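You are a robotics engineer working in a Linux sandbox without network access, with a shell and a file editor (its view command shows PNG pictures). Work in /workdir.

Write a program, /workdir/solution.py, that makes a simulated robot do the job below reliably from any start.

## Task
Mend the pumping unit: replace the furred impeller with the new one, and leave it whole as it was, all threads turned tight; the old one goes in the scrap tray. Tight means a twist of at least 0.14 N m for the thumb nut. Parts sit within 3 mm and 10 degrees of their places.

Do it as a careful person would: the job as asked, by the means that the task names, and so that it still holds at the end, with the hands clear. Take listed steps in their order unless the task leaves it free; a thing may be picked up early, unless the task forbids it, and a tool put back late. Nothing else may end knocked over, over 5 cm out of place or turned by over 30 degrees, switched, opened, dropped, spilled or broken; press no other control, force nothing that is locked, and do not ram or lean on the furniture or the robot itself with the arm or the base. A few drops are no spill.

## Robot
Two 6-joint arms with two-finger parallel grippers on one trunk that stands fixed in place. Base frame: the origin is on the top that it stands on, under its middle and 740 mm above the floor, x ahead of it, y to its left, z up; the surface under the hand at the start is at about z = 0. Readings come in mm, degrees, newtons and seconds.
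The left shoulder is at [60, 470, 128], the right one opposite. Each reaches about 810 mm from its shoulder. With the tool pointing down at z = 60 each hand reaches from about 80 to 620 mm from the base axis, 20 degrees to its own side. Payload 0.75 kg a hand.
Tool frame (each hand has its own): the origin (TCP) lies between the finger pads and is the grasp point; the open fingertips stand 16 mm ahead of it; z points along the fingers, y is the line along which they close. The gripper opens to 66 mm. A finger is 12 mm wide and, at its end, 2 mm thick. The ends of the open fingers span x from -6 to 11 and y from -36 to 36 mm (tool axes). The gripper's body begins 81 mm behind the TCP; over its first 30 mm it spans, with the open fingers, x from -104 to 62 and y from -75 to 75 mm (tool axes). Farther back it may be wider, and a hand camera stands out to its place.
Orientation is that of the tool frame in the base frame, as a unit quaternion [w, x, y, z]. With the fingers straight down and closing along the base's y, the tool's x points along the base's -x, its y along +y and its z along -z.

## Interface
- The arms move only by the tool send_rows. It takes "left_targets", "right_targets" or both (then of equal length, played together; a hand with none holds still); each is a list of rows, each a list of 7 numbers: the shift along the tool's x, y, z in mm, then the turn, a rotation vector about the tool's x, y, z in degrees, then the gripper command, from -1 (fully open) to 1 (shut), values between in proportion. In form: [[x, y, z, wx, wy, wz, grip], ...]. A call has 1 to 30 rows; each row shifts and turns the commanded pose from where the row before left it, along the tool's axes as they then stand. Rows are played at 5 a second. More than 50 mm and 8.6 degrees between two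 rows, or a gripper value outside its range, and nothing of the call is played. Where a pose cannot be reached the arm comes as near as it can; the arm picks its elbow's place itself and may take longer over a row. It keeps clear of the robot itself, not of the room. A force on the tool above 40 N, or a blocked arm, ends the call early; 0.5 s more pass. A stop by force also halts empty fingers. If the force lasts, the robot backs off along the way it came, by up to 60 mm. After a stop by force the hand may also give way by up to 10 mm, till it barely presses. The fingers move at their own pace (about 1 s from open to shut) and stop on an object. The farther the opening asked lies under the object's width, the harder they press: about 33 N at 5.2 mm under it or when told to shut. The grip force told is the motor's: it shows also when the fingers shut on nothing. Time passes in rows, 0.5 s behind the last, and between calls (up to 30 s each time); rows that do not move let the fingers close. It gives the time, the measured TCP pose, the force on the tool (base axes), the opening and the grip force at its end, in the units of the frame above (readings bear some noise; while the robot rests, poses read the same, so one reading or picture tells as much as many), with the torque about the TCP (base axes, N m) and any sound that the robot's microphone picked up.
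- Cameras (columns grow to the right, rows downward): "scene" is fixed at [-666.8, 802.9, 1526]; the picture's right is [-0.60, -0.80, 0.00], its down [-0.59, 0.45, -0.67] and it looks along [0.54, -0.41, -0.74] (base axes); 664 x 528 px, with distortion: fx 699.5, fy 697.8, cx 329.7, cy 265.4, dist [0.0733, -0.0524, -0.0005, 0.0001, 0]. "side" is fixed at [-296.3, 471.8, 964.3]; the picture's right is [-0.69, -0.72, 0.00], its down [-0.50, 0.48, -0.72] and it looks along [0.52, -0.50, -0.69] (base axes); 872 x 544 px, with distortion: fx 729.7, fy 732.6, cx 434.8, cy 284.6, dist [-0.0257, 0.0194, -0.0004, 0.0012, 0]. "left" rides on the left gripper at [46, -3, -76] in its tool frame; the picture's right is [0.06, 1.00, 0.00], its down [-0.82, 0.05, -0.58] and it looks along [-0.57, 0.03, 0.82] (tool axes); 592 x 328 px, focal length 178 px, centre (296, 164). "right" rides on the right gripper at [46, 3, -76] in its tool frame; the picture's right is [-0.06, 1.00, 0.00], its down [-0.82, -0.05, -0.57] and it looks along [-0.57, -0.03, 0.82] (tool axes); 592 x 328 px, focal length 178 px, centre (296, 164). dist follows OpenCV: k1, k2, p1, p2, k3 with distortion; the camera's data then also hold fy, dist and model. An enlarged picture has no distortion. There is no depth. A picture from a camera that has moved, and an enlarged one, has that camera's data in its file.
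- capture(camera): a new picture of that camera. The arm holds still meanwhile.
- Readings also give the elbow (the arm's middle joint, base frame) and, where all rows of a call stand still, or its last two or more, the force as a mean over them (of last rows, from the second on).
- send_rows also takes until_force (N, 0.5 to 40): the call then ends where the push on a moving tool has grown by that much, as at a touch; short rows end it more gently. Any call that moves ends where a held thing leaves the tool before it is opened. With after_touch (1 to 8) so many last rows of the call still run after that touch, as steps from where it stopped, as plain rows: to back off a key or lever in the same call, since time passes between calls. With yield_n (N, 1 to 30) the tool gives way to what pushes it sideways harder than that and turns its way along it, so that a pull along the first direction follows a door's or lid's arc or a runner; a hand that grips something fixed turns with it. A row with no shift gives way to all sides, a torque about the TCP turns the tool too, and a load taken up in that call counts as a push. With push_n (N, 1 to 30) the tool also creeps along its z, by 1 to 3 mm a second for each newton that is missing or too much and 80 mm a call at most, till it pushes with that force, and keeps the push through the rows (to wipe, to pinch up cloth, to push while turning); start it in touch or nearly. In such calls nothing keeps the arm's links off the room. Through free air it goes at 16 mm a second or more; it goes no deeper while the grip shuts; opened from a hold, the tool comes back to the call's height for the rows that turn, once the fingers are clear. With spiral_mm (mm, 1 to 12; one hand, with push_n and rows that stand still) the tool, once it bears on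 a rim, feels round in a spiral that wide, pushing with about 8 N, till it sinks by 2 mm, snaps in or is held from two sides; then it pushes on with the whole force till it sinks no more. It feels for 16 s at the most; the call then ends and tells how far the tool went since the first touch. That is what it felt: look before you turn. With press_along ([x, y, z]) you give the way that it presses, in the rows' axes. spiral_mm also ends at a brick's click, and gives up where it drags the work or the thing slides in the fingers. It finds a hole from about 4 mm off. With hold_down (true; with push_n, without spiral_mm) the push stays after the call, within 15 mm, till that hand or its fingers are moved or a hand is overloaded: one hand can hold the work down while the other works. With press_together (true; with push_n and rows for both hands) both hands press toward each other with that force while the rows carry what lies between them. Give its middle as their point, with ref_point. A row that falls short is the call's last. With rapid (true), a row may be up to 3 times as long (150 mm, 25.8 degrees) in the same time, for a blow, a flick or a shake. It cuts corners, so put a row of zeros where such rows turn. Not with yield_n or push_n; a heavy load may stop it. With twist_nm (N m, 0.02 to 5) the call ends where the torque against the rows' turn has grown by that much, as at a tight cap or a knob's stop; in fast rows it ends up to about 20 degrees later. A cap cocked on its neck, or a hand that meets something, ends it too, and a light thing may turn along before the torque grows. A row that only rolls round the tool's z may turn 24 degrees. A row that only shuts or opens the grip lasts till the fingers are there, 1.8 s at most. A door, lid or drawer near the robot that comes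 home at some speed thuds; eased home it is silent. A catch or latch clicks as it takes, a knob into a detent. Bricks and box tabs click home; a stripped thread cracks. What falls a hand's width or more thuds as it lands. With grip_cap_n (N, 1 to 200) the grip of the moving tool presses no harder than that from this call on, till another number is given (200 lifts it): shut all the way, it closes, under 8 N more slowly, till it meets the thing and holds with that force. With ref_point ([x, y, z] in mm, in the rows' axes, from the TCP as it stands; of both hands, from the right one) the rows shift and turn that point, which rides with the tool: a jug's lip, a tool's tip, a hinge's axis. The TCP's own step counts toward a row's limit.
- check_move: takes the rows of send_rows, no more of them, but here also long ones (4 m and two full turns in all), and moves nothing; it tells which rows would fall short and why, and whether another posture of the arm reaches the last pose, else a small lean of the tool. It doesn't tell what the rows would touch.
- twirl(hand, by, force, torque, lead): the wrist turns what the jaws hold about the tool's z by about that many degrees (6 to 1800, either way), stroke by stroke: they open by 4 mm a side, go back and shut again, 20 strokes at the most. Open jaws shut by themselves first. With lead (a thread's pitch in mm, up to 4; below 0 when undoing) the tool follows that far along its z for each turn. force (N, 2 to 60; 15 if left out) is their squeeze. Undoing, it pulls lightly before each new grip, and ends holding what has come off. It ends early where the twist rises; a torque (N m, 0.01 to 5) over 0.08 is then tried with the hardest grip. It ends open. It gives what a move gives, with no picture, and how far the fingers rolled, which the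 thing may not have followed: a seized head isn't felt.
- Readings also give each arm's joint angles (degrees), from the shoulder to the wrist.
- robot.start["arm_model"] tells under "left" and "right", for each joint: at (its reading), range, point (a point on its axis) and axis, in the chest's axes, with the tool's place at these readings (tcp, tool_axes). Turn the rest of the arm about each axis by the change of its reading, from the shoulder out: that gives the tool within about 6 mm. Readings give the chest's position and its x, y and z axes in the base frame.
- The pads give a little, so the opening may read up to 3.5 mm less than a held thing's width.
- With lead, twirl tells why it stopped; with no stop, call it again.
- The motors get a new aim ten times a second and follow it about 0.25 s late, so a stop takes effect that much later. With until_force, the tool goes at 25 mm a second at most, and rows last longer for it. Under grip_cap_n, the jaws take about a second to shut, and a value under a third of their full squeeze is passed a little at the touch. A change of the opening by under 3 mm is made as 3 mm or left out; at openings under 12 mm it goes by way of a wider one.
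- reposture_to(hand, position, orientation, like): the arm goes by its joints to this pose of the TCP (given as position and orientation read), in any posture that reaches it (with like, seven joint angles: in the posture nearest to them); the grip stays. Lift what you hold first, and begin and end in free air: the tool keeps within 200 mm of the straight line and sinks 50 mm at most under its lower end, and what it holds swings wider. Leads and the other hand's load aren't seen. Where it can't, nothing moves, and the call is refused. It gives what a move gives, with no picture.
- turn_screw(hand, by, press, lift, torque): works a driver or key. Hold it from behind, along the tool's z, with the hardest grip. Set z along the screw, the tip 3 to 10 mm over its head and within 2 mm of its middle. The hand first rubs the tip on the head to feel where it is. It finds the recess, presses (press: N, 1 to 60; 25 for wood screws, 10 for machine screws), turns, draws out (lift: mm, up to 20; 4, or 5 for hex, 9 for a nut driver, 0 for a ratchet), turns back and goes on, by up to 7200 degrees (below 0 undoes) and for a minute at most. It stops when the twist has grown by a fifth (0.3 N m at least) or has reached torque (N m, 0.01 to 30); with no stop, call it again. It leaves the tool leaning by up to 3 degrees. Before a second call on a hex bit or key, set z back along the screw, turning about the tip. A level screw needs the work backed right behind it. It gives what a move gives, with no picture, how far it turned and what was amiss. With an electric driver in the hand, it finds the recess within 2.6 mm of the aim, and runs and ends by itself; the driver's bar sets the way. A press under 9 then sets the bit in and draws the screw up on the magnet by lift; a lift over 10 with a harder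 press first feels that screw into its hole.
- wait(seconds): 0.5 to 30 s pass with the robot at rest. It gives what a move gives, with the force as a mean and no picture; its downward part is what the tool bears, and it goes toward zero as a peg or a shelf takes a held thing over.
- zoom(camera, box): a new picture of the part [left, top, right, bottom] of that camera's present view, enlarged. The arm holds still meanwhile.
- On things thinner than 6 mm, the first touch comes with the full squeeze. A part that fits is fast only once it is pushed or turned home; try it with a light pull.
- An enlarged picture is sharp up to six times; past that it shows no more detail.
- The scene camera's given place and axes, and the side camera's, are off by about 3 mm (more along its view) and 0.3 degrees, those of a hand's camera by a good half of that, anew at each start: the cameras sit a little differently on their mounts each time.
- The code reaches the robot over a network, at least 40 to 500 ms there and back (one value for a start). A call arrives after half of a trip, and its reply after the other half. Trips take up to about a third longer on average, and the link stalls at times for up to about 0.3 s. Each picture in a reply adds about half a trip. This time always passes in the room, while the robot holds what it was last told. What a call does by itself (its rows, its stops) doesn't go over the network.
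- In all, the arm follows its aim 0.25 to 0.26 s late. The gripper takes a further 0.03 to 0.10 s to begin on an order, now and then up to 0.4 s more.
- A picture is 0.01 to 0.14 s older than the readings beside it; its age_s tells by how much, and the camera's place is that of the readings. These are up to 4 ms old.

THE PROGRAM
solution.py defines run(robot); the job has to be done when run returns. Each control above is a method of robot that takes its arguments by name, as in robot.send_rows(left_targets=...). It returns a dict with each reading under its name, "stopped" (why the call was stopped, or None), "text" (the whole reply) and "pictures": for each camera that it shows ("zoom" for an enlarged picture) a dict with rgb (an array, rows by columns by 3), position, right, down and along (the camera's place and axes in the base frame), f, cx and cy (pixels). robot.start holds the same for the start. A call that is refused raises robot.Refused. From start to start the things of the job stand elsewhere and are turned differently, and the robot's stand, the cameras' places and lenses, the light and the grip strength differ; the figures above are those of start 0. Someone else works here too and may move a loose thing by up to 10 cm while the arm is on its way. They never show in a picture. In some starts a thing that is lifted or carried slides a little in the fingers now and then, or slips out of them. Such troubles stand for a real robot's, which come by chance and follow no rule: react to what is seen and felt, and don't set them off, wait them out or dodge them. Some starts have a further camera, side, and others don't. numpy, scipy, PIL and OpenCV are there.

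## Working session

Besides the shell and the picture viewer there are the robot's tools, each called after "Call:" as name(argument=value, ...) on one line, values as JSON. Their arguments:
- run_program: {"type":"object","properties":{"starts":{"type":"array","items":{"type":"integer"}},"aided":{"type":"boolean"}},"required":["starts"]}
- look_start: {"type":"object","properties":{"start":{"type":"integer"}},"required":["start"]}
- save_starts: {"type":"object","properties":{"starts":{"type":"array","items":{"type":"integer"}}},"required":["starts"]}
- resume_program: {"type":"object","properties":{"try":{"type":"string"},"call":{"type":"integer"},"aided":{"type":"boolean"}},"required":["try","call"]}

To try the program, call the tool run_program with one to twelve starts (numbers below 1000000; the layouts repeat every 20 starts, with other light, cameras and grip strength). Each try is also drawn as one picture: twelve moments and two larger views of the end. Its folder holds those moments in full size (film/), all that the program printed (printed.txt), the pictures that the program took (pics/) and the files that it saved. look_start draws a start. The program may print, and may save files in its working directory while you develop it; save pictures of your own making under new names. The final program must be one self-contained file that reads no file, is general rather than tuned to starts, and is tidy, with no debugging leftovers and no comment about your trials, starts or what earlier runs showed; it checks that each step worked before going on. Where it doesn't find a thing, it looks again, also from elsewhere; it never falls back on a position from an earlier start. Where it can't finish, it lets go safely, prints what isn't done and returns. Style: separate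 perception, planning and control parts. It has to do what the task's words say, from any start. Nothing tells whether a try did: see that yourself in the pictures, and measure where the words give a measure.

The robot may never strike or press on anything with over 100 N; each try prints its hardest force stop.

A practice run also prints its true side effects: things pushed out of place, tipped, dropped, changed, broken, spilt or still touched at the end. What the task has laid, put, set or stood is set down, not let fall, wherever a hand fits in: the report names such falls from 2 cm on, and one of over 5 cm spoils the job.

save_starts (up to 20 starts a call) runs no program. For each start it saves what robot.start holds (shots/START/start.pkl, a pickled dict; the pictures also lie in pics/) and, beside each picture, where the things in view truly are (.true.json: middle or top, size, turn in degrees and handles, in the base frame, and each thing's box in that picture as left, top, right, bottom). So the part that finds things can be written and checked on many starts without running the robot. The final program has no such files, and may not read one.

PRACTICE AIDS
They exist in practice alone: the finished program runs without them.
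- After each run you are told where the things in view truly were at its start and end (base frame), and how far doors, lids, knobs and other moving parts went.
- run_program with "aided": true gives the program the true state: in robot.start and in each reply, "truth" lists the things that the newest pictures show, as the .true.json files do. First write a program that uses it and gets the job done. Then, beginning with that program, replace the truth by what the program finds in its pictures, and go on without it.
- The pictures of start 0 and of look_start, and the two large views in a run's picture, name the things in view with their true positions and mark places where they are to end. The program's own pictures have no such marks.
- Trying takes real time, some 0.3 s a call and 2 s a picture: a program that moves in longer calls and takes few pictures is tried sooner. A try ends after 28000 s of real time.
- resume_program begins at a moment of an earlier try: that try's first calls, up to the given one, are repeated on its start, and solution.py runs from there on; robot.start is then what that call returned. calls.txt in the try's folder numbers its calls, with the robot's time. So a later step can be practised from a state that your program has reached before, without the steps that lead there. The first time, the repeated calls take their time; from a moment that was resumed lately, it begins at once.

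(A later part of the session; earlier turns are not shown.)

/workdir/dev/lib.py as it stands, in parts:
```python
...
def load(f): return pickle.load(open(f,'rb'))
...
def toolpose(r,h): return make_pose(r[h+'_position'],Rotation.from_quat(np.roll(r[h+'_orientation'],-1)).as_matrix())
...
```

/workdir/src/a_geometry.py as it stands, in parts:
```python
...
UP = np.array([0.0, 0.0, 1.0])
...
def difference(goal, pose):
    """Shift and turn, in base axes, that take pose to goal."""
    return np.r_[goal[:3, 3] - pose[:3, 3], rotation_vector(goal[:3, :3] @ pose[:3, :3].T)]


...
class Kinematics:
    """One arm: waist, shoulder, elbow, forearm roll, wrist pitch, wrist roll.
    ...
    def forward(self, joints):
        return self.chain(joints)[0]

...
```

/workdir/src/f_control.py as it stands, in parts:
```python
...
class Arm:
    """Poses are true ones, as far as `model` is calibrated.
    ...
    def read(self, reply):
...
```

```bash
cd /workdir && sed -n 1,140p runs/030*/log.txt | cut -c1-170
```

```text
   0    0.0  survey
   0    0.0   survey
   1    2.0    move r err [-0.2 -0.4  0.2  0.   0.1 -0. ] at <237.4 -345.4 387.0 y0.0 t0.6> F[-2.6 -0.7 -4.4] tw -0.03 o 65.9 q6 35 
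   2    4.3    move r err [-1.9 -2.4  0.6  0.7 -0.3 -0. ] at <228.1 -472.6 330.6 y0.0 t0.8> F[5.4 0.6 6.7] tw -0.03 o 65.9 q6 -1 
   3    6.2    move l err [ 0.3 -0.   0.   0.  -0.  -0. ] at <300.5 470.5 326.3 y-0.1 t0.4> F[-0.4  0.1 -0.2] tw -0.01 o 65.9 q6 0 
   4    8.0    move l err [-5.5  0.1 -0.2  0.1 -0.6 -0.1] at <224.5 469.9 329.8 y-0.1 t0.6> F[ 5.2 -0.6  5.2] tw 0.03 o 65.9 q6 0 
   4    8.0    fixed_views
   6    8.0    locate_pump
   6    8.0     * find_pump -> <247.3 -5.2 4.4 y-0.3 t0.3> TRUE [250.0, 0.0] z134.0 y-90.0 t0
   6    8.0    calibrate left
   7   13.6     move l err [ 4.  -1.8 -3.3  0.8 -0.3  0.4] at <191.3 149.2 326.7 y-67.8 t0.8> F[-3.1  8.7 -8.6] tw -0.03 o 65.9 q6 0 
   8   13.6     * find_pump -> <256.8 5.6 -4.2 y0.6 t0.4> TRUE [250.0, 0.0] z134.0 y-90.0 t0
   8   13.6     add_sighting left <256.8 5.6 -4.2 y0.6 t0.4>
   9   16.4     move l err [-2.3 -2.5 -0.6  0.7  0.1 -0.5] at <214.5 74.1 289.4 y-68.5 t0.7> F[-4.5 10.8 -6.6] tw -0.04 o 65.9 q6 -0 
  10   16.4     * find_pump -> <249.9 -6.5 1.5 y-0.3 t0.2> TRUE [250.0, 0.0] z134.0 y-90.0 t0
  10   16.4     add_sighting left <249.9 -6.5 1.5 y-0.3 t0.2>
  11   19.0     move l err [ 0.1 -0.5  0.6 -0.1  0.   0.2] at <239.3 20.5 255.6 y-67.7 t0.1> F[-6.3 13.8 -8. ] tw -0.02 o 65.9 q6 -1 
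  12   19.0     * find_pump -> <250.4 -6.2 1.2 y-0.2 t0.2> TRUE [250.0, 0.0] z134.0 y-90.0 t0
  12   19.0     add_sighting left <250.4 -6.2 1.2 y-0.2 t0.2>
  12   19.0    calibrate right
  13   21.5     move l err [ 0.5  0.5 -0.4 -0.4 -0.1  0.1] at <239.8 21.2 304.6 y-67.7 t3.2> F[ -6.8  15.5 -11. ] tw -0.01 o 65.9 q6 -1 
  14   26.2     move l err [ 1.7  3.7 -2.1 -1.6  0.1 -0. ] at <231.7 473.5 327.9 y-0.0 t1.6> F[ 4.2 -0.6  1.3] tw -0.05 o 65.9 q6 4 
  15   30.6     move r err [-1.1  1.5 -2.9 -0.9 -0.3  0.2] at <184.8 -162.6 327.1 y67.8 t0.9> F[-2.8 -8.3 -8.4] tw 0.01 o 65.9 q6 0 
  16   30.6     * find_pump -> <264.5 10.6 -1.0 y-1.0 t2.4> TRUE [250.0, 0.0] z134.0 y-90.0 t0
  16   30.6     add_sighting right <264.5 10.6 -1.0 y-1.0 t2.4>
  17   33.3     move r err [ 0.2  0.8 -2.5 -0.5 -0.2 -0.3] at <217.8 -89.8 287.5 y68.3 t0.5> F[-3.3 -9.8 -6.4] tw 0.03 o 65.9 q6 1 
  18   33.3     * find_pump -> <250.1 -7.7 1.4 y-0.5 t0.1> TRUE [250.0, 0.0] z134.0 y-90.0 t0
  18   33.3     add_sighting right <250.1 -7.7 1.4 y-0.5 t0.1>
  19   35.9     move r err [ 1.4  1.1  0.9 -0.3 -0.2 -0.1] at <241.0 -33.7 255.9 y68.5 t0.3> F[ -5.  -14.6  -8.6] tw -0.04 o 65.9 q6 1 
  20   35.9     * find_pump -> <250.1 -7.9 0.5 y-0.4 t0.3> TRUE [250.0, 0.0] z134.0 y-90.0 t0
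  20   35.9     add_sighting right <250.1 -7.9 0.5 y-0.4 t0.3>
  20   35.9   find scrap tray
  20   35.9    look_for right scrap tray [ 289. -316.    0.]
  21   40.2     move r err [ 1.4 -3.2 -2.6  1.   0.5  0.3] at <290.4 -319.2 302.4 y36.3 t1.1> F[6.2 5.5 5. ] tw -0.02 o 65.9 q6 -1 
  23   40.2     * measure_on_table scrap tray <289.0 -316.0 0.0 y-0.0 t0.0> -> <282.0 -318.4 4.1 y-79.5 t0.1> 0.99/106 TRUE [282.0, -312.0] z0.0 y-79.0 t0
  23   40.2   find new impeller
  23   40.2    look_for right new impeller [ 331.5 -182.     0. ]
  24   44.1     move r err [ 1.3  3.  -1.4 -0.2  0.1 -0.2] at <332.8 -179.0 303.6 y48.0 t0.2> F[-6.6 -8.6 -8. ] tw 0.03 o 65.9 q6 1 
  26   44.1     * measure_on_table new impeller <331.5 -182.0 0.0 y-0.0 t0.0> -> <332.2 -183.4 2.2 y-2.7 t0.2> 0.79/101 TRUE [332.0, -177.0] z0.0 y-7.0 t0
  26   44.1  remove strainer
  26   44.1   take_off strainer
  26   44.1    hover right strainer <251.6 -4.1 207.5 y68.6 t0.0>
  27   45.9     set_opening r 46 at <333.0 -178.7 303.8 y48.1 t0.2> F[-2.6 -2.9 -1.7] tw 0.02 o 45.9 q6 1 
  28   48.6     move r err [-1.8  1.  -0.3 -0.4 -0.2  0.2] at <249.8 -3.1 240.4 y68.8 t0.4> F[ -6.2 -17.   -8.8] tw 0.00 o 45.9 q6 1 
  28   48.6    grip right strainer <251.6 -4.1 207.5 y68.6 t0.0>
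  29   51.1     move r err [-1.9  2.1 -4.4 -0.4 -0.1  0.3] at <249.7 -2.0 206.1 y68.9 t0.4> F[ 7.  19.1  6.9] tw -0.03 o 45.9 q6 1 
  33   57.9     centre r err [ 1.3  0.6 -1.1  0.2 -0.1 -0.4] at <252.9 -3.4 206.4 y68.2 t0.2> F[ 6.4 16.3  6.2] tw 0.04 o 45.9 q6 1 
  35   60.5     shut r 25 at <251.7 -4.1 206.4 y68.5 t0.2> F[ 5.  12.1  2.1] tw 0.00 o 32.6 q6 1 
  36   63.0    !! heard: pop
  36   63.0    move r err [-0.1 -1.3 -1.7 -0.8  0.3 -0. ] at <251.6 -5.5 212.7 y68.4 t0.8> F[ -6.1 -16.5  -7.6] tw -0.02 o 32.6 q6 1 
  37   66.5    move r err [-0.1  0.4  0.2 -0.5  0.1  0.1] at <251.6 -3.7 259.6 y68.6 t1.7> F[ -5.2 -15.2  -8.4] tw 0.00 o 32.6 q6 1 
  37   66.5   park right .
  37   66.5    set_down right <165.0 -175.0 0.0 y0.0 t0.0>
  38   68.6     move r err [-0.3  0.5 -2.  -0.5  0.2  0. ] at <251.2 -3.2 285.4 y68.6 t7.1> F[ 4.8 13.4  5.3] tw -0.00 o 32.6 q6 1 
  39   71.2     move r err [ 0.3 -2.3  2.7  1.  -0.3  0.2] at <166.4 -174.6 290.1 y69.0 t1.0> F[3.2 8.7 4.5] tw 0.03 o 32.6 q6 4 
  40   73.9     move r err [-1.5 -0.3 -0.4  0.1 -0.2 -0.3] at <164.6 -172.6 107.0 y68.5 t0.3> F[0.9 1.  3.8] tw -0.02 o 32.6 q6 5 
  40   73.9     measure_hold right
  41   73.9      * measure_held strainer <163.7 -175.3 34.6 y-0.3 t0.2> -> <164.3 -174.4 35.2 y-0.3 t0.7> 0.98/50 TRUE [163.0, -169.0] z33.0 y-90.0 t1
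  42   76.6     move r err [-1.2 -1.  -0.1  0.  -0.2 -0. ] at <164.4 -173.5 75.8 y68.8 t0.6> F[0.  1.1 3.8] tw -0.04 o 32.6 q6 5 
  43   78.9     move r err [-0.  -0.2  4.3  0.  -0.2  0.1] at <165.7 -172.7 73.2 y68.9 t0.6> F[-3.4 -7.8 11.8] tw -0.01 o 32.6 q6 4 
  43   78.9     let_go right
  44   81.0      relax r  at <165.4 -173.4 73.5 y69.1 t0.7> F[-0.1 -0.7 -2.9] tw -0.02 o 32.6 q6 4 
  45   82.0      set_opening r 46 at <165.4 -173.3 73.7 y69.1 t0.7> F[ 0.3 -0.1 -2.8] tw -0.01 o 45.9 q6 4 
  46   84.5      move r err [-0.3 -1.4 -2.3 -0.4  0.2  0.7] at <165.1 -174.6 104.6 y69.8 t1.2> F[ 0.4 -0.3 -6.2] tw 0.05 o 45.9 q6 3 
  46   84.5  remove inlet cover
  46   84.5   take_off inlet cover
  46   84.5    hover right inlet cover <251.6 -4.1 182.0 y68.6 t0.0>
  47   85.5     set_opening r 54.30 at <164.6 -174.7 105.1 y69.7 t1.2> F[ 0.2 -0.8 -6.2] tw 0.02 o 54.8 q6 3 
  48   87.8     move r err [ 0.1  1.7  4.3  0.2  0.2 -0.1] at <164.7 -173.1 235.3 y69.6 t1.2> F[-0.6  0.2 -5.4] tw -0.03 o 54.8 q6 3 
  49   90.4     move r err [ 2.7  0.  -4.6 -0.  -0.  -0.2] at <254.2 -4.1 226.4 y68.4 t0.1> F[ -6.3 -15.9  -7.7] tw 0.00 o 54.8 q6 1 
  50   92.3     move r err [ 1.2 -0.1 -3.9 -0.6  0.2 -0.2] at <252.8 -4.2 212.6 y68.4 t0.6> F[ 7.5 19.2  6.6] tw 0.02 o 54.8 q6 1 
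  50   92.3    grip right inlet cover <251.6 -4.1 182.0 y68.6 t0.0>
  51   94.8     move r err [ 0.3 -0.1  0.7  0.1 -0.1 -0.2] at <251.8 -4.1 185.7 y68.5 t0.1> F[ 7.2 17.5  4.8] tw -0.02 o 54.8 q6 1 
  51   94.8     centre r err [ 0.3 -0.1  3.7  0.1 -0.1 -0.2] at <251.8 -4.1 185.7 y68.5 t0.1> F[ 7.2 17.5  4.8] tw -0.02 o 54.8 q6 1 
  52   96.6     move r err [ 0.1  0.2  1.5  0.1  0.1 -0.1] at <251.6 -3.9 183.5 y68.6 t0.1> F[ 5.8 14.6  4. ] tw 0.02 o 54.8 q6 1 
  52   96.6     centre r err [ 0.1  0.2  1.5  0.1  0.1 -0.1] at <251.6 -3.9 183.5 y68.6 t0.1> F[ 5.8 14.6  4. ] tw 0.02 o 54.8 q6 1 
  53   98.5     move r err [-0.   0.1  1.3  0.2 -0.   0.1] at <251.5 -4.0 183.3 y68.7 t0.2> F[ 6.1 15.8  4.4] tw -0.03 o 54.8 q6 1 
  53   98.5     centre r err [-0.   0.1  1.3  0.2 -0.   0.1] at <251.5 -4.0 183.3 y68.7 t0.2> F[ 6.1 15.8  4.4] tw -0.03 o 54.8 q6 1 
  54  100.3     move r err [-1.5  0.6 -1.5  0.1  0.1  0.1] at <250.0 -3.5 180.5 y68.7 t0.1> F[2.7 6.2 0.4] tw 0.00 o 54.8 q6 1 
  56  103.6     centre r err [-0.3 -0.2 -1.   0.1 -0.  -0.1] at <251.2 -4.3 181.0 y68.5 t0.1> F[ 1.5  5.4 -0.1] tw -0.00 o 54.8 q6 1 
  58  106.5     shut r 25 at <251.7 -4.5 181.0 y68.5 t0.1> F[2.3 7.5 0.2] tw -0.02 o 40.3 q6 1 
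  59  108.9    move r err [-0.1  0.1 -8.  -0.9  0.4  0.2] at <251.6 -4.4 181.0 y68.7 t0.9> F[ -7.2 -16.5 -15.6] tw 0.04 o 40.3 q6 1 
  65  118.8    !! heard: pop
  65  118.8    strain r err [ 1.2  0.9  4.1  1.1 -0.5 -0.3] at <252.9 -3.6 187.6 y68.2 t1.3> F[-0.1  0.1 -5. ] tw 0.00 o 40.3 q6 1 True
  66  120.9    move r err [ 0.4 -1.6 -0.3 -0.1 -0.1  0. ] at <252.1 -6.1 197.7 y68.5 t0.2> F[ -5.4 -15.7  -6.8] tw -0.02 o 40.3 q6 1 
  66  120.9   park right .
  66  120.9    set_down right <120.0 -70.0 0.0 y-90.0 t0.0>
  67  122.9     move r err [ 0.1 -0.2 -0.8  0.2 -0.   0.2] at <252.2 -6.2 241.3 y68.7 t0.3> F[ -6.8 -16.4  -8.8] tw -0.03 o 40.3 q6 1 
  68  127.0     move r err [-0.1 -0.2  5.1  0.4 -0.3 -0. ] at <122.3 -71.4 247.2 y-21.1 t0.4> F[ 2.2 12.   4.8] tw 0.03 o 40.3 q6 104 
  69  129.7     move r err [ 0.9  3.1  1.9  0.2 -0.1  0.2] at <123.3 -68.1 64.0 y-20.9 t0.2> F[0.  1.9 3.3] tw -0.04 o 40.3 q6 104 
  69  129.7     measure_hold right
  70  129.7      * measure_held inlet cover <121.0 -66.8 36.9 y-89.8 t0.2> -> <121.7 -67.6 37.7 y-89.8 t0.7> 0.93/85 TRUE [119.0, -60.0] z36.0 y-180.0 t1
  71  132.4     move r err [ 0.1 -1.2 -1.  -0.  -0.1 -0.2] at <121.4 -71.5 29.3 y-21.3 t0.9> F[0.5 1.5 3.1] tw -0.01 o 40.3 q6 105 
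  72  134.7     move r err [ 0.2 -1.2  3.3 -0.  -0.1  0. ] at <121.5 -71.5 26.6 y-21.1 t0.9> F[ 1.1 -0.7 10.7] tw -0.00 o 40.3 q6 105 
  72  134.7     let_go right
  73  136.7      relax r  at <121.3 -71.5 26.6 y-21.1 t0.9> F[ 0.   4.2 -0.9] tw 0.04 o 40.3 q6 105 
  74  137.8      set_opening r 54.30 at <121.4 -71.5 26.7 y-21.1 t0.7> F[-0.2  1.6 -1.8] tw 0.02 o 54.4 q6 105 
  75  140.2      move r err [-0.7 -2.4 -3.2 -0.3 -0.1  0. ] at <120.7 -73.8 58.0 y-21.1 t0.9> F[-0.1 -0.6 -5.9] tw 0.05 o 54.4 q6 105 
  75  140.2  remove thumb nut
  75  140.2   take_off thumb nut
  75  140.2    hover right thumb nut <250.5 -6.9 180.9 y68.6 t0.0>
  76  141.7     set_opening r 33.70 at <120.4 -73.5 59.7 y-21.1 t0.7> F[-0.2 -0.2 -5.1] tw 0.01 o 33.7 q6 105 
  77  144.2     move r err [-1.3 -2.7  1.1  0.1  0.1  0.3] at <119.1 -76.3 232.1 y-20.8 t0.5> F[-0.5 -0.8 -5. ] tw -0.02 o 33.7 q6 104 
  78  148.2     move r err [-2.5  2.8  1.7  0.4  0.5  0.2] at <248.0 -4.1 232.7 y68.8 t0.7> F[ -6.5 -16.7  -8.6] tw -0.01 o 33.7 q6 1 
  79  150.2     move r err [ 1.   0.5 -4.6 -0.5  0.3 -0.1] at <251.4 -6.3 208.1 y68.5 t0.6> F[ 6.9 18.4  6.2] tw -0.01 o 33.7 q6 1 
  79  150.2    sight_open_pump
  80  150.2     * measure . <250.5 -6.9 0.0 y-0.3 t0.0> -> <250.9 -7.2 0.6 y-0.4 t0.3> 0.86/155 TRUE [163.0, -170.0] z0.0 y-89.0 t0
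  80  150.2     add_sighting right <250.9 -7.2 0.6 y-0.4 t0.3>
  80  150.2    unscrew
  80  150.2     regrip_nut 162.40 160.00
  81  153.0      roll r 159.14 at <252.2 -7.8 205.9 y-90.0 t0.6> F[ 6.8 18.7  5.8] tw 0.02 o 33.7 q6 159 False
  81  153.0      grip right thumb nut <250.5 -6.9 180.9 y-90.0 t0.0> 200
  82  155.2       move r err [ 1.8 -0.9  0.4 -0.2  0.1 -0.3] at <252.2 -7.8 184.3 y-90.3 t0.2> F[ 6.3 17.2  4.4] tw 0.01 o 33.7 q6 160 
  86  161.8       centre r err [-0.3  0.9  4.6  0.4 -0.1 -0.3] at <250.2 -6.0 185.5 y-90.3 t0.4> F[ 5.  12.2  2.6] tw 0.00 o 33.7 q6 160 
  87  163.8       move r err [-0.1  0.5  2.2  0.4 -0.1 -0. ] at <250.3 -6.4 183.1 y-90.0 t0.4> F[ 4.  10.6  3.3] tw -0.02 o 33.7 q6 159 
  87  163.8       centre r err [-0.1  0.5  2.2  0.4 -0.1 -0. ] at <250.3 -6.4 183.1 y-90.0 t0.4> F[ 4.  10.6  3.3] tw -0.02 o 33.7 q6 159 
  88  165.7       move r err [ 0.2 -1.3  1.2 -0.3  0.  -0.2] at <250.6 -8.2 182.1 y-90.2 t0.3> F[ -5.6 -14.7  -5.4] tw 0.01 o 33.7 q6 160 
  92  172.3       centre r err [-2.2 -0.4  1.2 -0.6  0.1  0.1] at <248.2 -7.3 182.1 y-89.8 t0.6> F[-3.8 -9.8 -3.4] tw -0.04 o 33.7 q6 160 
  93  174.2       move r err [-1.   1.  -2.5 -0.2  0.   0.1] at <249.5 -5.9 178.4 y-89.9 t0.2> F[3.2 9.3 2.9] tw -0.02 o 33.7 q6 159 
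  96  179.1       centre r err [ 0.6 -0.1 -7.2 -0.1  0.1 -0.1] at <251.0 -7.0 173.7 y-90.1 t0.1> F[ 0.8  2.6 -1.7] tw -0.04 o 33.7 q6 159 
  98  181.5       shut r 200 at <249.9 -6.5 174.1 y-89.9 t0.3> F[1.1 4.8 0. ] tw 0.02 o 20.0 q6 159 
  99  184.2     roll r -30 at <249.2 -6.3 174.3 y-60.0 t0.3> F[ -6.6 -13.2  -9.8] tw -0.03 o 20.0 q6 129 False
 100  187.8     roll r -289.47 at <251.4 -6.6 174.9 y-131.1 t0.1> F[ 2.1  5.5 -0.2] tw -0.04 o 20.0 q6 -160 False
 100  187.8     regrip_nut 163.11 160.00
 101  189.8      relax r  at <251.4 -6.7 174.9 y-130.9 t0.0> F[-3.6 -7.  -1.4] tw -0.02 o 20.0 q6 -160 
 102  190.9      set_opening r 33.70 at <251.4 -7.0 175.1 y-131.0 t0.2> F[-3.3 -7.4 -4.8] tw 0.03 o 34.0 q6 -160 
 103  194.7      roll r 319.62 at <252.6 -5.4 177.9 y-90.5 t0.5> F[0.8 1.5 1.9] tw -0.00 o 34.0 q6 160 False
 103  194.7      grip right thumb nut <250.5 -6.9 181.6 y-90.5 t0.0> 200
 104  196.6       move r err [ 1.2 -1.3  0.  -0.2  0.1 -0.1] at <251.6 -8.2 184.6 y-90.6 t0.3> F[ -4.7 -13.8  -5.4] tw 0.02 o 34.0 q6 160 
 108  203.1       centre r err [-0.8  0.1  3.2 -0.6  0.1  0.2] at <249.7 -6.8 184.8 y-90.3 t0.6> F[-0.8 -2.5 -0. ] tw -0.03 o 34.0 q6 160 
 109  204.9       move r err [-0.   1.6  0.3  0.1 -0.2 -0.3] at <250.5 -5.3 181.9 y-90.8 t0.2> F[ 6.3 17.1  4.7] tw 0.02 o 34.0 q6 160 
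 111  208.3       centre r err [ 0.6 -0.   0.4  0.3 -0.  -0.1] at <251.0 -6.9 182.0 y-90.7 t0.3> F[3.5 8.3 0.5] tw -0.01 o 34.0 q6 160 
 113  210.5       shut r 200 at <250.2 -6.7 182.2 y-90.7 t0.4> F[ 2.8  8.3 -0.2] tw -0.00 o 20.4 q6 160 
 114  214.4     roll r -320.05 at <250.7 -6.9 182.9 y-131.4 t0.4> F[ 1.1  2.8 -6.2] tw -0.03 o 20.0 q6 -159 False
 114  214.4     regrip_nut 163.82 160.00
 115  216.4      relax r  at <250.8 -6.9 182.9 y-131.4 t0.4> F[-2.7 -9.  -6.3] tw -0.03 o 20.0 q6 -159 
 116  217.5      set_opening r 33.70 at <250.6 -7.8 184.5 y-131.4 t0.3> F[ -3.8 -10.7  -7.3] tw 0.01 o 34.0 q6 -159 
 117  221.3      roll r 319.27 at <250.9 -7.0 184.3 y-90.7 t0.5> F[2.  4.4 1.3] tw 0.02 o 34.0 q6 160 False
 117  221.3      grip right thumb nut <250.5 -6.9 182.3 y-90.7 t0.0> 200
 118  223.2       move r err [ 0.1 -0.2  1.9  0.4 -0.3  0. ] at <250.5 -7.1 187.3 y-90.6 t0.5> F[ -5.2 -14.7  -5.9] tw 0.00 o 34.0 q6 160 
```

```bash
cd /workdir && cat > dev/t10.py <<'E'
exec(open('/workdir/dev/lib.py').read())
d=load(glob.glob(f'/workdir/runs/{sys.argv[1]}*/rec.pkl')[0]); rec=d['rec']; st=rec[0][2]; h=sys.argv[2]
class R: start={**st,'pictures':{c:{**p,'rgb':cv2.imdecode(p['rgb'],1)} for c,p in st['pictures'].items()}}
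a=Arm(R,h); m=st['arm_model'][h]
print({k:np.array(v).tolist() for k,v in m.items()})
sg=np.sign([np.array(m['axis'][0])@UP,1,1,1,1,np.array(m['axis'][6])@np.array(m['tool_axes'][2])])
for n,(name,k,r) in enumerate(rec):
    if name!='send_rows' or h+'_targets' not in k: continue
    a.aim=a.joints; a.read(r); q=np.array(r[h+'_joint angles'])[Kinematics.JOINTS]*sg
    if n<60 or n%10==0: print(n,q,a.joints-q,difference(a.nominal.forward(q),toolpose(r,h)))
print(rec[29][2]['text']); print({k:v for k,v in rec[29][2].items() if k.startswith('right')})
E
python3 dev/t10.py 030 right | cut -c1-900
```

```text
{'at': [35.25, -18.41, 0.0, 77.3, -0.08, 121.61, 35.15], 'range': [[-175.0, 175.0], [-104.0, 70.0], [0.0, 0.0], [2.0, 178.0], [-175.0, 175.0], [-105.0, 126.0], [-175.0, 175.0]], 'point': [[60.0, -470.0, -48.0], [60.0, -470.0, 0.0], [60.0, -470.0, 0.0], [28.8, -492.1, 303.5], [168.6, -393.2, 406.8], [238.6, -343.8, 458.5], [237.9, -344.5, 353.7]], 'axis': [[0.0, 0.0, 1.0], [-0.5771, 0.8167, 0.0], [0.0, 0.0, 0.0], [-0.5771, 0.8167, 0.0], [0.6992, 0.4941, 0.5167], [-0.5765, 0.8171, -0.0011], [-0.0065, -0.006, -1.0]], 'slides': [False, False, False, False, False, False, False], 'tcp': [237.3, -345.0, 258.7], 'tool_axes': [[-1.0, -0.0003, 0.0057], [-0.0003, 1.0, -0.006], [-0.0057, -0.006, -1.0]]}
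1 [ 35.2 -18.4  77.3  -0.1 121.7  35.1] [-0.08  0.04 -0.09  0.11  0.05  0.01] [-0.04 -0.06 -0.23 -0.07 -0.06  0.03]
2 [ -1.6 -32.1  99.2   0.7 112.7  -1.4] [-0.08 -0.1   0.11  0.05 -0.1  -0.01] [ 0.18  0.07  0.26 -0.05  0.08  0.05]
15 [ 68.2  -1.7  72.9  -0.6 109.6   0.2] [ 0.1  -0.01 -0.08 -0.07  0.04  0.04] [ 0.34 -0.12 -0.44 -0.02  0.08 -0.04]
17 [ 69.3  13.9  61.4  -2.2 103.6   1. ] [ 0.06 -0.04  0.03  0.03 -0.02  0.08] [ 0.55 -0.11 -0.18 -0.05 -0.02  0.01]
19 [ 69.3  27.4  46.3  -2.1 104.9   0.7] [-0.02  0.04  0.06 -0.05 -0.01  0.1 ] [-0.27  0.13  0.62  0.1   0.01  0.13]
21 [ 35.2 -14.6  92.2  -0.8 100.7  -0.7] [ 0.04  0.05 -0.01  0.02  0.03 -0.02] [ 0.08 -0.26  0.16  0.02 -0.06 -0.06]
24 [ 49.   11.   62.   -1.9 105.8   1.1] [-0.    0.01  0.01 -0.04 -0.05  0.05] [-0.24 -0.04  0.09 -0.    0.05  0.06]
27 [ 49.   11.1  61.9  -1.9 105.8   1.1] [ 0.    0.01 -0.07 -0.04  0.03 -0.05] [-0.12  0.03 -0.31  0.    0.05 -0.05]
28 [ 69.7  37.9  31.2  -2.3 109.8   0.9] [-0.03  0.03 -0.11  0.06  0.04 -0.02] [-0.12 -0.05 -0.26 -0.05 -0.04 -0.  ]
29 [ 69.7  34.3  44.4  -2.1 100.2   0.9] [-0.01 -0.03  0.05 -0.04 -0.06 -0.02] [-0.21  0.03  0.01 -0.02  0.05 -0.01]
30 [ 69.6  33.8  45.2  -2.1 100.1   1. ] [ 0.06  0.02 -0.    0.    0.    0.12] [ 0.54 -0.22  0.15  0.01 -0.01  0.05]
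31 [ 69.2  33.7  45.2  -2.  100.2   1. ] [ 0.09  0.02  0.06 -0.1  -0.06  0.06] [ 0.39 -0.25  0.43  0.04  0.08 -0.01]
32 [69.2 33.7 45.1 -2.  99.7  1. ] [ 0.05 -0.03  0.11 -0.08 -0.04  0.12] [0.21 0.1  0.29 0.06 0.06 0.09]
33 [69.2 33.6 45.6 -2.  99.1  1. ] [ 0.03 -0.01 -0.03  0.05  0.06  0.14] [ 0.47 -0.03 -0.27 -0.01 -0.05  0.1 ]
34 [69.4 33.5 45.6 -2.  99.5  1. ] [-0.02 -0.01  0.14 -0.08 -0.19  0.01] [-0.55 -0.09  0.59 -0.03  0.09  0.04]
35 [69.4 33.5 45.7 -2.  99.4  1. ] [-0.02 -0.01  0.04 -0.08 -0.09  0.01] [-0.51 -0.    0.08 -0.03  0.09  0.05]
36 [ 69.3  34.4  43.   -2.1 102.    1. ] [ 0.03  0.07 -0.19  0.03  0.09 -0.03] [ 0.22 -0.36 -0.34 -0.04 -0.01 -0.06]
37 [ 69.4  38.5  26.1  -2.2 112.2   0.9] [ 0.04  0.17 -0.36  0.02  0.21 -0.  ] [ 0.33 -0.25 -0.18  0.01 -0.02 -0.04]
38 [ 69.5  34.9  27.5  -2.2 109.    0.9] [-0.01  0.02 -0.04  0.04  0.09  0.04] [ 0.08  0.19  0.03  0.05 -0.06  0.04]
39 [72.4 -7.2 87.2 -1.9 97.4  3.5] [ 0.05  0.04 -0.06 -0.1   0.14  0.07] [-0.    0.22 -0.09  0.14  0.06  0.04]
40 [ 73.   -2.  117.2  -2.3  63.3   4.7] [ 0.    0.06 -0.11  0.05 -0.01  0.04] [-0.03 -0.67 -0.16 -0.07 -0.03  0.06]
42 [ 73.    1.1 120.2  -2.3  57.7   4.4] [ 0.03  0.03 -0.07 -0.06  0.05  0.21] [-0.07 -0.23 -0.14  0.02  0.04  0.15]
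43 [ 72.8   1.6 120.2  -2.3  57.2   4.1] [ 0.07 -0.01 -0.06 -0.06  0.08  0.21] [ 0.14 -0.19 -0.35  0.01  0.05  0.11]
44 [ 72.7   1.6 120.1  -2.1  57.6   3.8] [ 0.03 -0.01 -0.04 -0.    0.01  0.07] [ 0.12 -0.25 -0.24 -0.04  0.01  0.04]
45 [ 72.7   1.6 120.1  -2.1  57.6   3.8] [ 0.04 -0.02 -0.08 -0.    0.06  0.07] [ 0.12 -0.35 -0.44 -0.04  0.01  0.04]
46 [ 72.7  -1.3 116.8  -2.   64.2   3. ] [-0.01  0.05  0.   -0.04 -0.02  0.08] [-0.21  0.02  0.3   0.04  0.02  0.08]
47 [ 72.7  -1.3 116.7  -1.9  64.4   3. ] [-0.03 -0.02  0.08  0.04 -0.11  0.08] [-0.03  0.09  0.26 -0.06 -0.02  0.13]
48 [72.6 -6.5 96.9 -1.7 89.3  3.1] [-0.02  0.02  0.03  0.11 -0.07 -0.01] [ 0.19 -0.26  0.31 -0.05 -0.1   0.02]
49 [ 69.1  35.7  38.   -2.  105.    0.8] [-0.04 -0.07  0.05  0.05 -0.12 -0.01] [-0.25 -0.13 -0.37 -0.15  0.01  0.01]
50 [ 69.2  34.8  42.2  -1.9 102.2   1. ] [ 0.   -0.03  0.11 -0.04 -0.14 -0.06] [-0.17 -0.13  0.26 -0.04  0.06 -0.06]
51 [69.3 32.4 51.5 -1.9 94.5  0.9] [ 0.01  0.07 -0.02 -0.06  0.02  0.07] [-0.09 -0.03  0.54  0.08  0.03  0.06]
52 [69.3 32.4 52.1 -1.8 94.   0.8] [-0.02  0.07 -0.17  0.01  0.1   0.07] [-0.23 -0.14 -0.31 -0.01 -0.01  0.09]
53 [69.3 32.3 52.3 -1.8 93.8  0.8] [ 0.01  0.03 -0.1  -0.06  0.07 -0.06] [-0.12 -0.03 -0.25  0.03  0.05 -0.06]
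54 [69.5 32.3 52.9 -1.8 93.4  0.9] [-0.04  0.03 -0.17  0.    0.04  0.01] [-0.44 -0.27 -0.6  -0.09  0.03  0.05]
55 [69.5 32.2 52.9 -1.8 93.4  0.9] [-0.03  0.07 -0.11  0.    0.04  0.02] [-0.37 -0.14  0.1  -0.   -0.01  0.05]
56 [69.3 32.2 52.9 -1.8 93.4  0.8] [ 0.03 -0.04  0.03 -0.06 -0.08  0.14] [ 0.01 -0.2  -0.2  -0.07  0.09  0.11]
57 [69.3 32.1 52.9 -1.9 93.4  0.8] [ 0.01  0.13 -0.1  -0.05  0.04  0.11] [-0.2  -0.2   0.61  0.08  0.02  0.1 ]
58 [69.3 32.1 53.  -1.9 93.4  0.8] [ 0.01  0.13 -0.2  -0.05  0.04  0.11] [-0.31 -0.48  0.08 -0.01  0.06  0.1 ]
59 [69.3 33.2 51.2 -1.9 95.1  0.6] [ 0.02  0.02 -0.09 -0.06  0.03  0.12] [-0.07 -0.19 -0.31 -0.03  0.08  0.1 ]
60 [69.3 33.2 51.2 -1.9 95.1  0.6] [ 0.03  0.01 -0.08 -0.06  0.02  0.13] [ 0.03 -0.19 -0.31 -0.03  0.08  0.1 ]
90 [ 69.5  32.1  53.   -2.2  94.1 159.5] [ 0.1   0.01 -0.1  -0.07 -0.    0.06] [ 0.47 -0.54 -0.43 -0.06  0.1  -0.03]
100 [  69.2   31.9   54.4   -1.9   92.3 -159.6] [ 0.02  0.11 -0.17 -0.06  0.11  0.03] [-0.1  -0.23  0.13  0.07  0.04  0.01]
110 [ 69.1  31.7  53.4  -1.6  93.5 160. ] [-0.01  0.02  0.01 -0.04 -0.06  0.08] [-0.26 -0.11  0.2  -0.02  0.04  0.1 ]
120 [ 69.3  32.1  52.7  -1.9  93.9 160.4] [ 0.05  0.02  0.01 -0.06 -0.01  0.07] [ 0.22 -0.12  0.23  0.04  0.05  0.02]
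130 [  69.3   32.1   52.1   -2.    94.6 -159.5] [ 0.03 -0.06  0.17 -0.05 -0.17  0.07] [ 0.08 -0.09  0.36 -0.04  0.07  0.03]
140 [ 69.2  31.8  53.   -1.6  93.7 160. ] [-0.01  0.12 -0.17  0.07  0.06  0.02] [ 0.02 -0.42  0.21 -0.01 -0.07  0.03]
150 [  69.3   32.    52.4   -2.1   94.  -160. ] [-0.   -0.02 -0.    0.06  0.03  0.03] [ 0.21  0.02 -0.17 -0.02 -0.05  0.02]
160 [ 69.2  31.7  52.6  -1.7  94.3 159.7] [ 0.02 -0.06  0.14  0.07 -0.12  0.  ] [ 0.39 -0.07  0.18 -0.06 -0.05 -0.02]
170 [50.  33.5 74.9 -1.9 70.1 -9.6] [-0.03  0.02 -0.02 -0.    0.01  0.01] [-0.25  0.14  0.03  0.   -0.    0.04]
180 [69.4 33.6 47.1 -2.2 97.9  0.8] [ 0.01  0.02 -0.06  0.04  0.04  0.02] [ 0.17 -0.12 -0.11 -0.01 -0.04  0.01]
190 [69.2 32.4 53.7 -1.9 92.1 24.6] [-0.02 -0.05  0.01 -0.09  0.    0.05] [-0.42  0.25 -0.42 -0.    0.1   0.07]
200 [69.1 33.5 52.7 -1.9 93.8 24.6] [ 0.02  0.08 -0.14 -0.04  0.    0.07] [-0.11 -0.48 -0.03 -0.04  0.05  0.05]
210 [ 69.   34.2  45.   -1.8 100.1  24.4] [ 0.05 -0.04  0.04 -0.02 -0.02  0.1 ] [ 0.37 -0.06 -0.14 -0.01  0.02  0.05]
220 [ 37.5  -1.7 133.5  -2.6  46.9  -7.2] [-0.04  0.03 -0.01 -0.01 -0.06 -0.01] [-0.29  0.03  0.11 -0.02  0.03  0.02]
t: 51.1
left_position: [227.5, 482.5, 325.8]
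left_orientation: [-0.001, -0.01, 1.0, -0.01]
left_contact_force: [2.2, 1.0, 0.9]
left_mean force: [2.36, 0.07, 0.86]
left_ft_torque: [0.02, 0.0, -0.03]
left_opening: 65.9
left_finger_force: 0.1
left_joint angles: [-5.4, -32.2, 0.0, 100.3, 1.1, 112.1, -3.9]
left_elbow: [-49.1, 459.8, 414.0]
right_position: [246.1, 11.6, 201.5]
right_orientation: [0.019, -0.562, 0.827, -0.009]
right_contact_force: [6.9, 18.4, 6.9]
right_mean force: [6.96, 19.06, 6.88]
right_ft_torque: [-0.18, 0.05, -0.04]
right_opening: 45.9
right_finger_force: 0.1
right_joint angles: [69.7, 34.3, 0.0, 44.4, -2.1, 100.2, 0.9]
right_elbow: [136.2, -265.1, 342.0]
right joints allow a turn about the tool's z of: [170.0, -170.0]
chest position: [-0.0, -0.2, 128.1]
chest axes: [[1.0, 0.0, 0.0], [0.0, 1.0, 0.0], [0.0, 0.0, 1.0]]
{'right_position': [246.1, 11.6, 201.5], 'right_orientation': [0.019, -0.562, 0.827, -0.009], 'right_contact_force': [6.9, 18.4, 6.9], 'right_mean force': [6.96, 19.06, 6.88], 'right_ft_torque': [-0.18, 0.05, -0.04], 'right_opening': 45.9, 'right_finger_force': 0.1, 'right_joint angles': [69.7, 34.3, 0.0, 44.4, -2.1, 100.2, 0.9], 'right_elbow': [136.2, -265.1, 342.0], "right joints allow a turn about the tool's z of": [170.0, -170.0]}
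```

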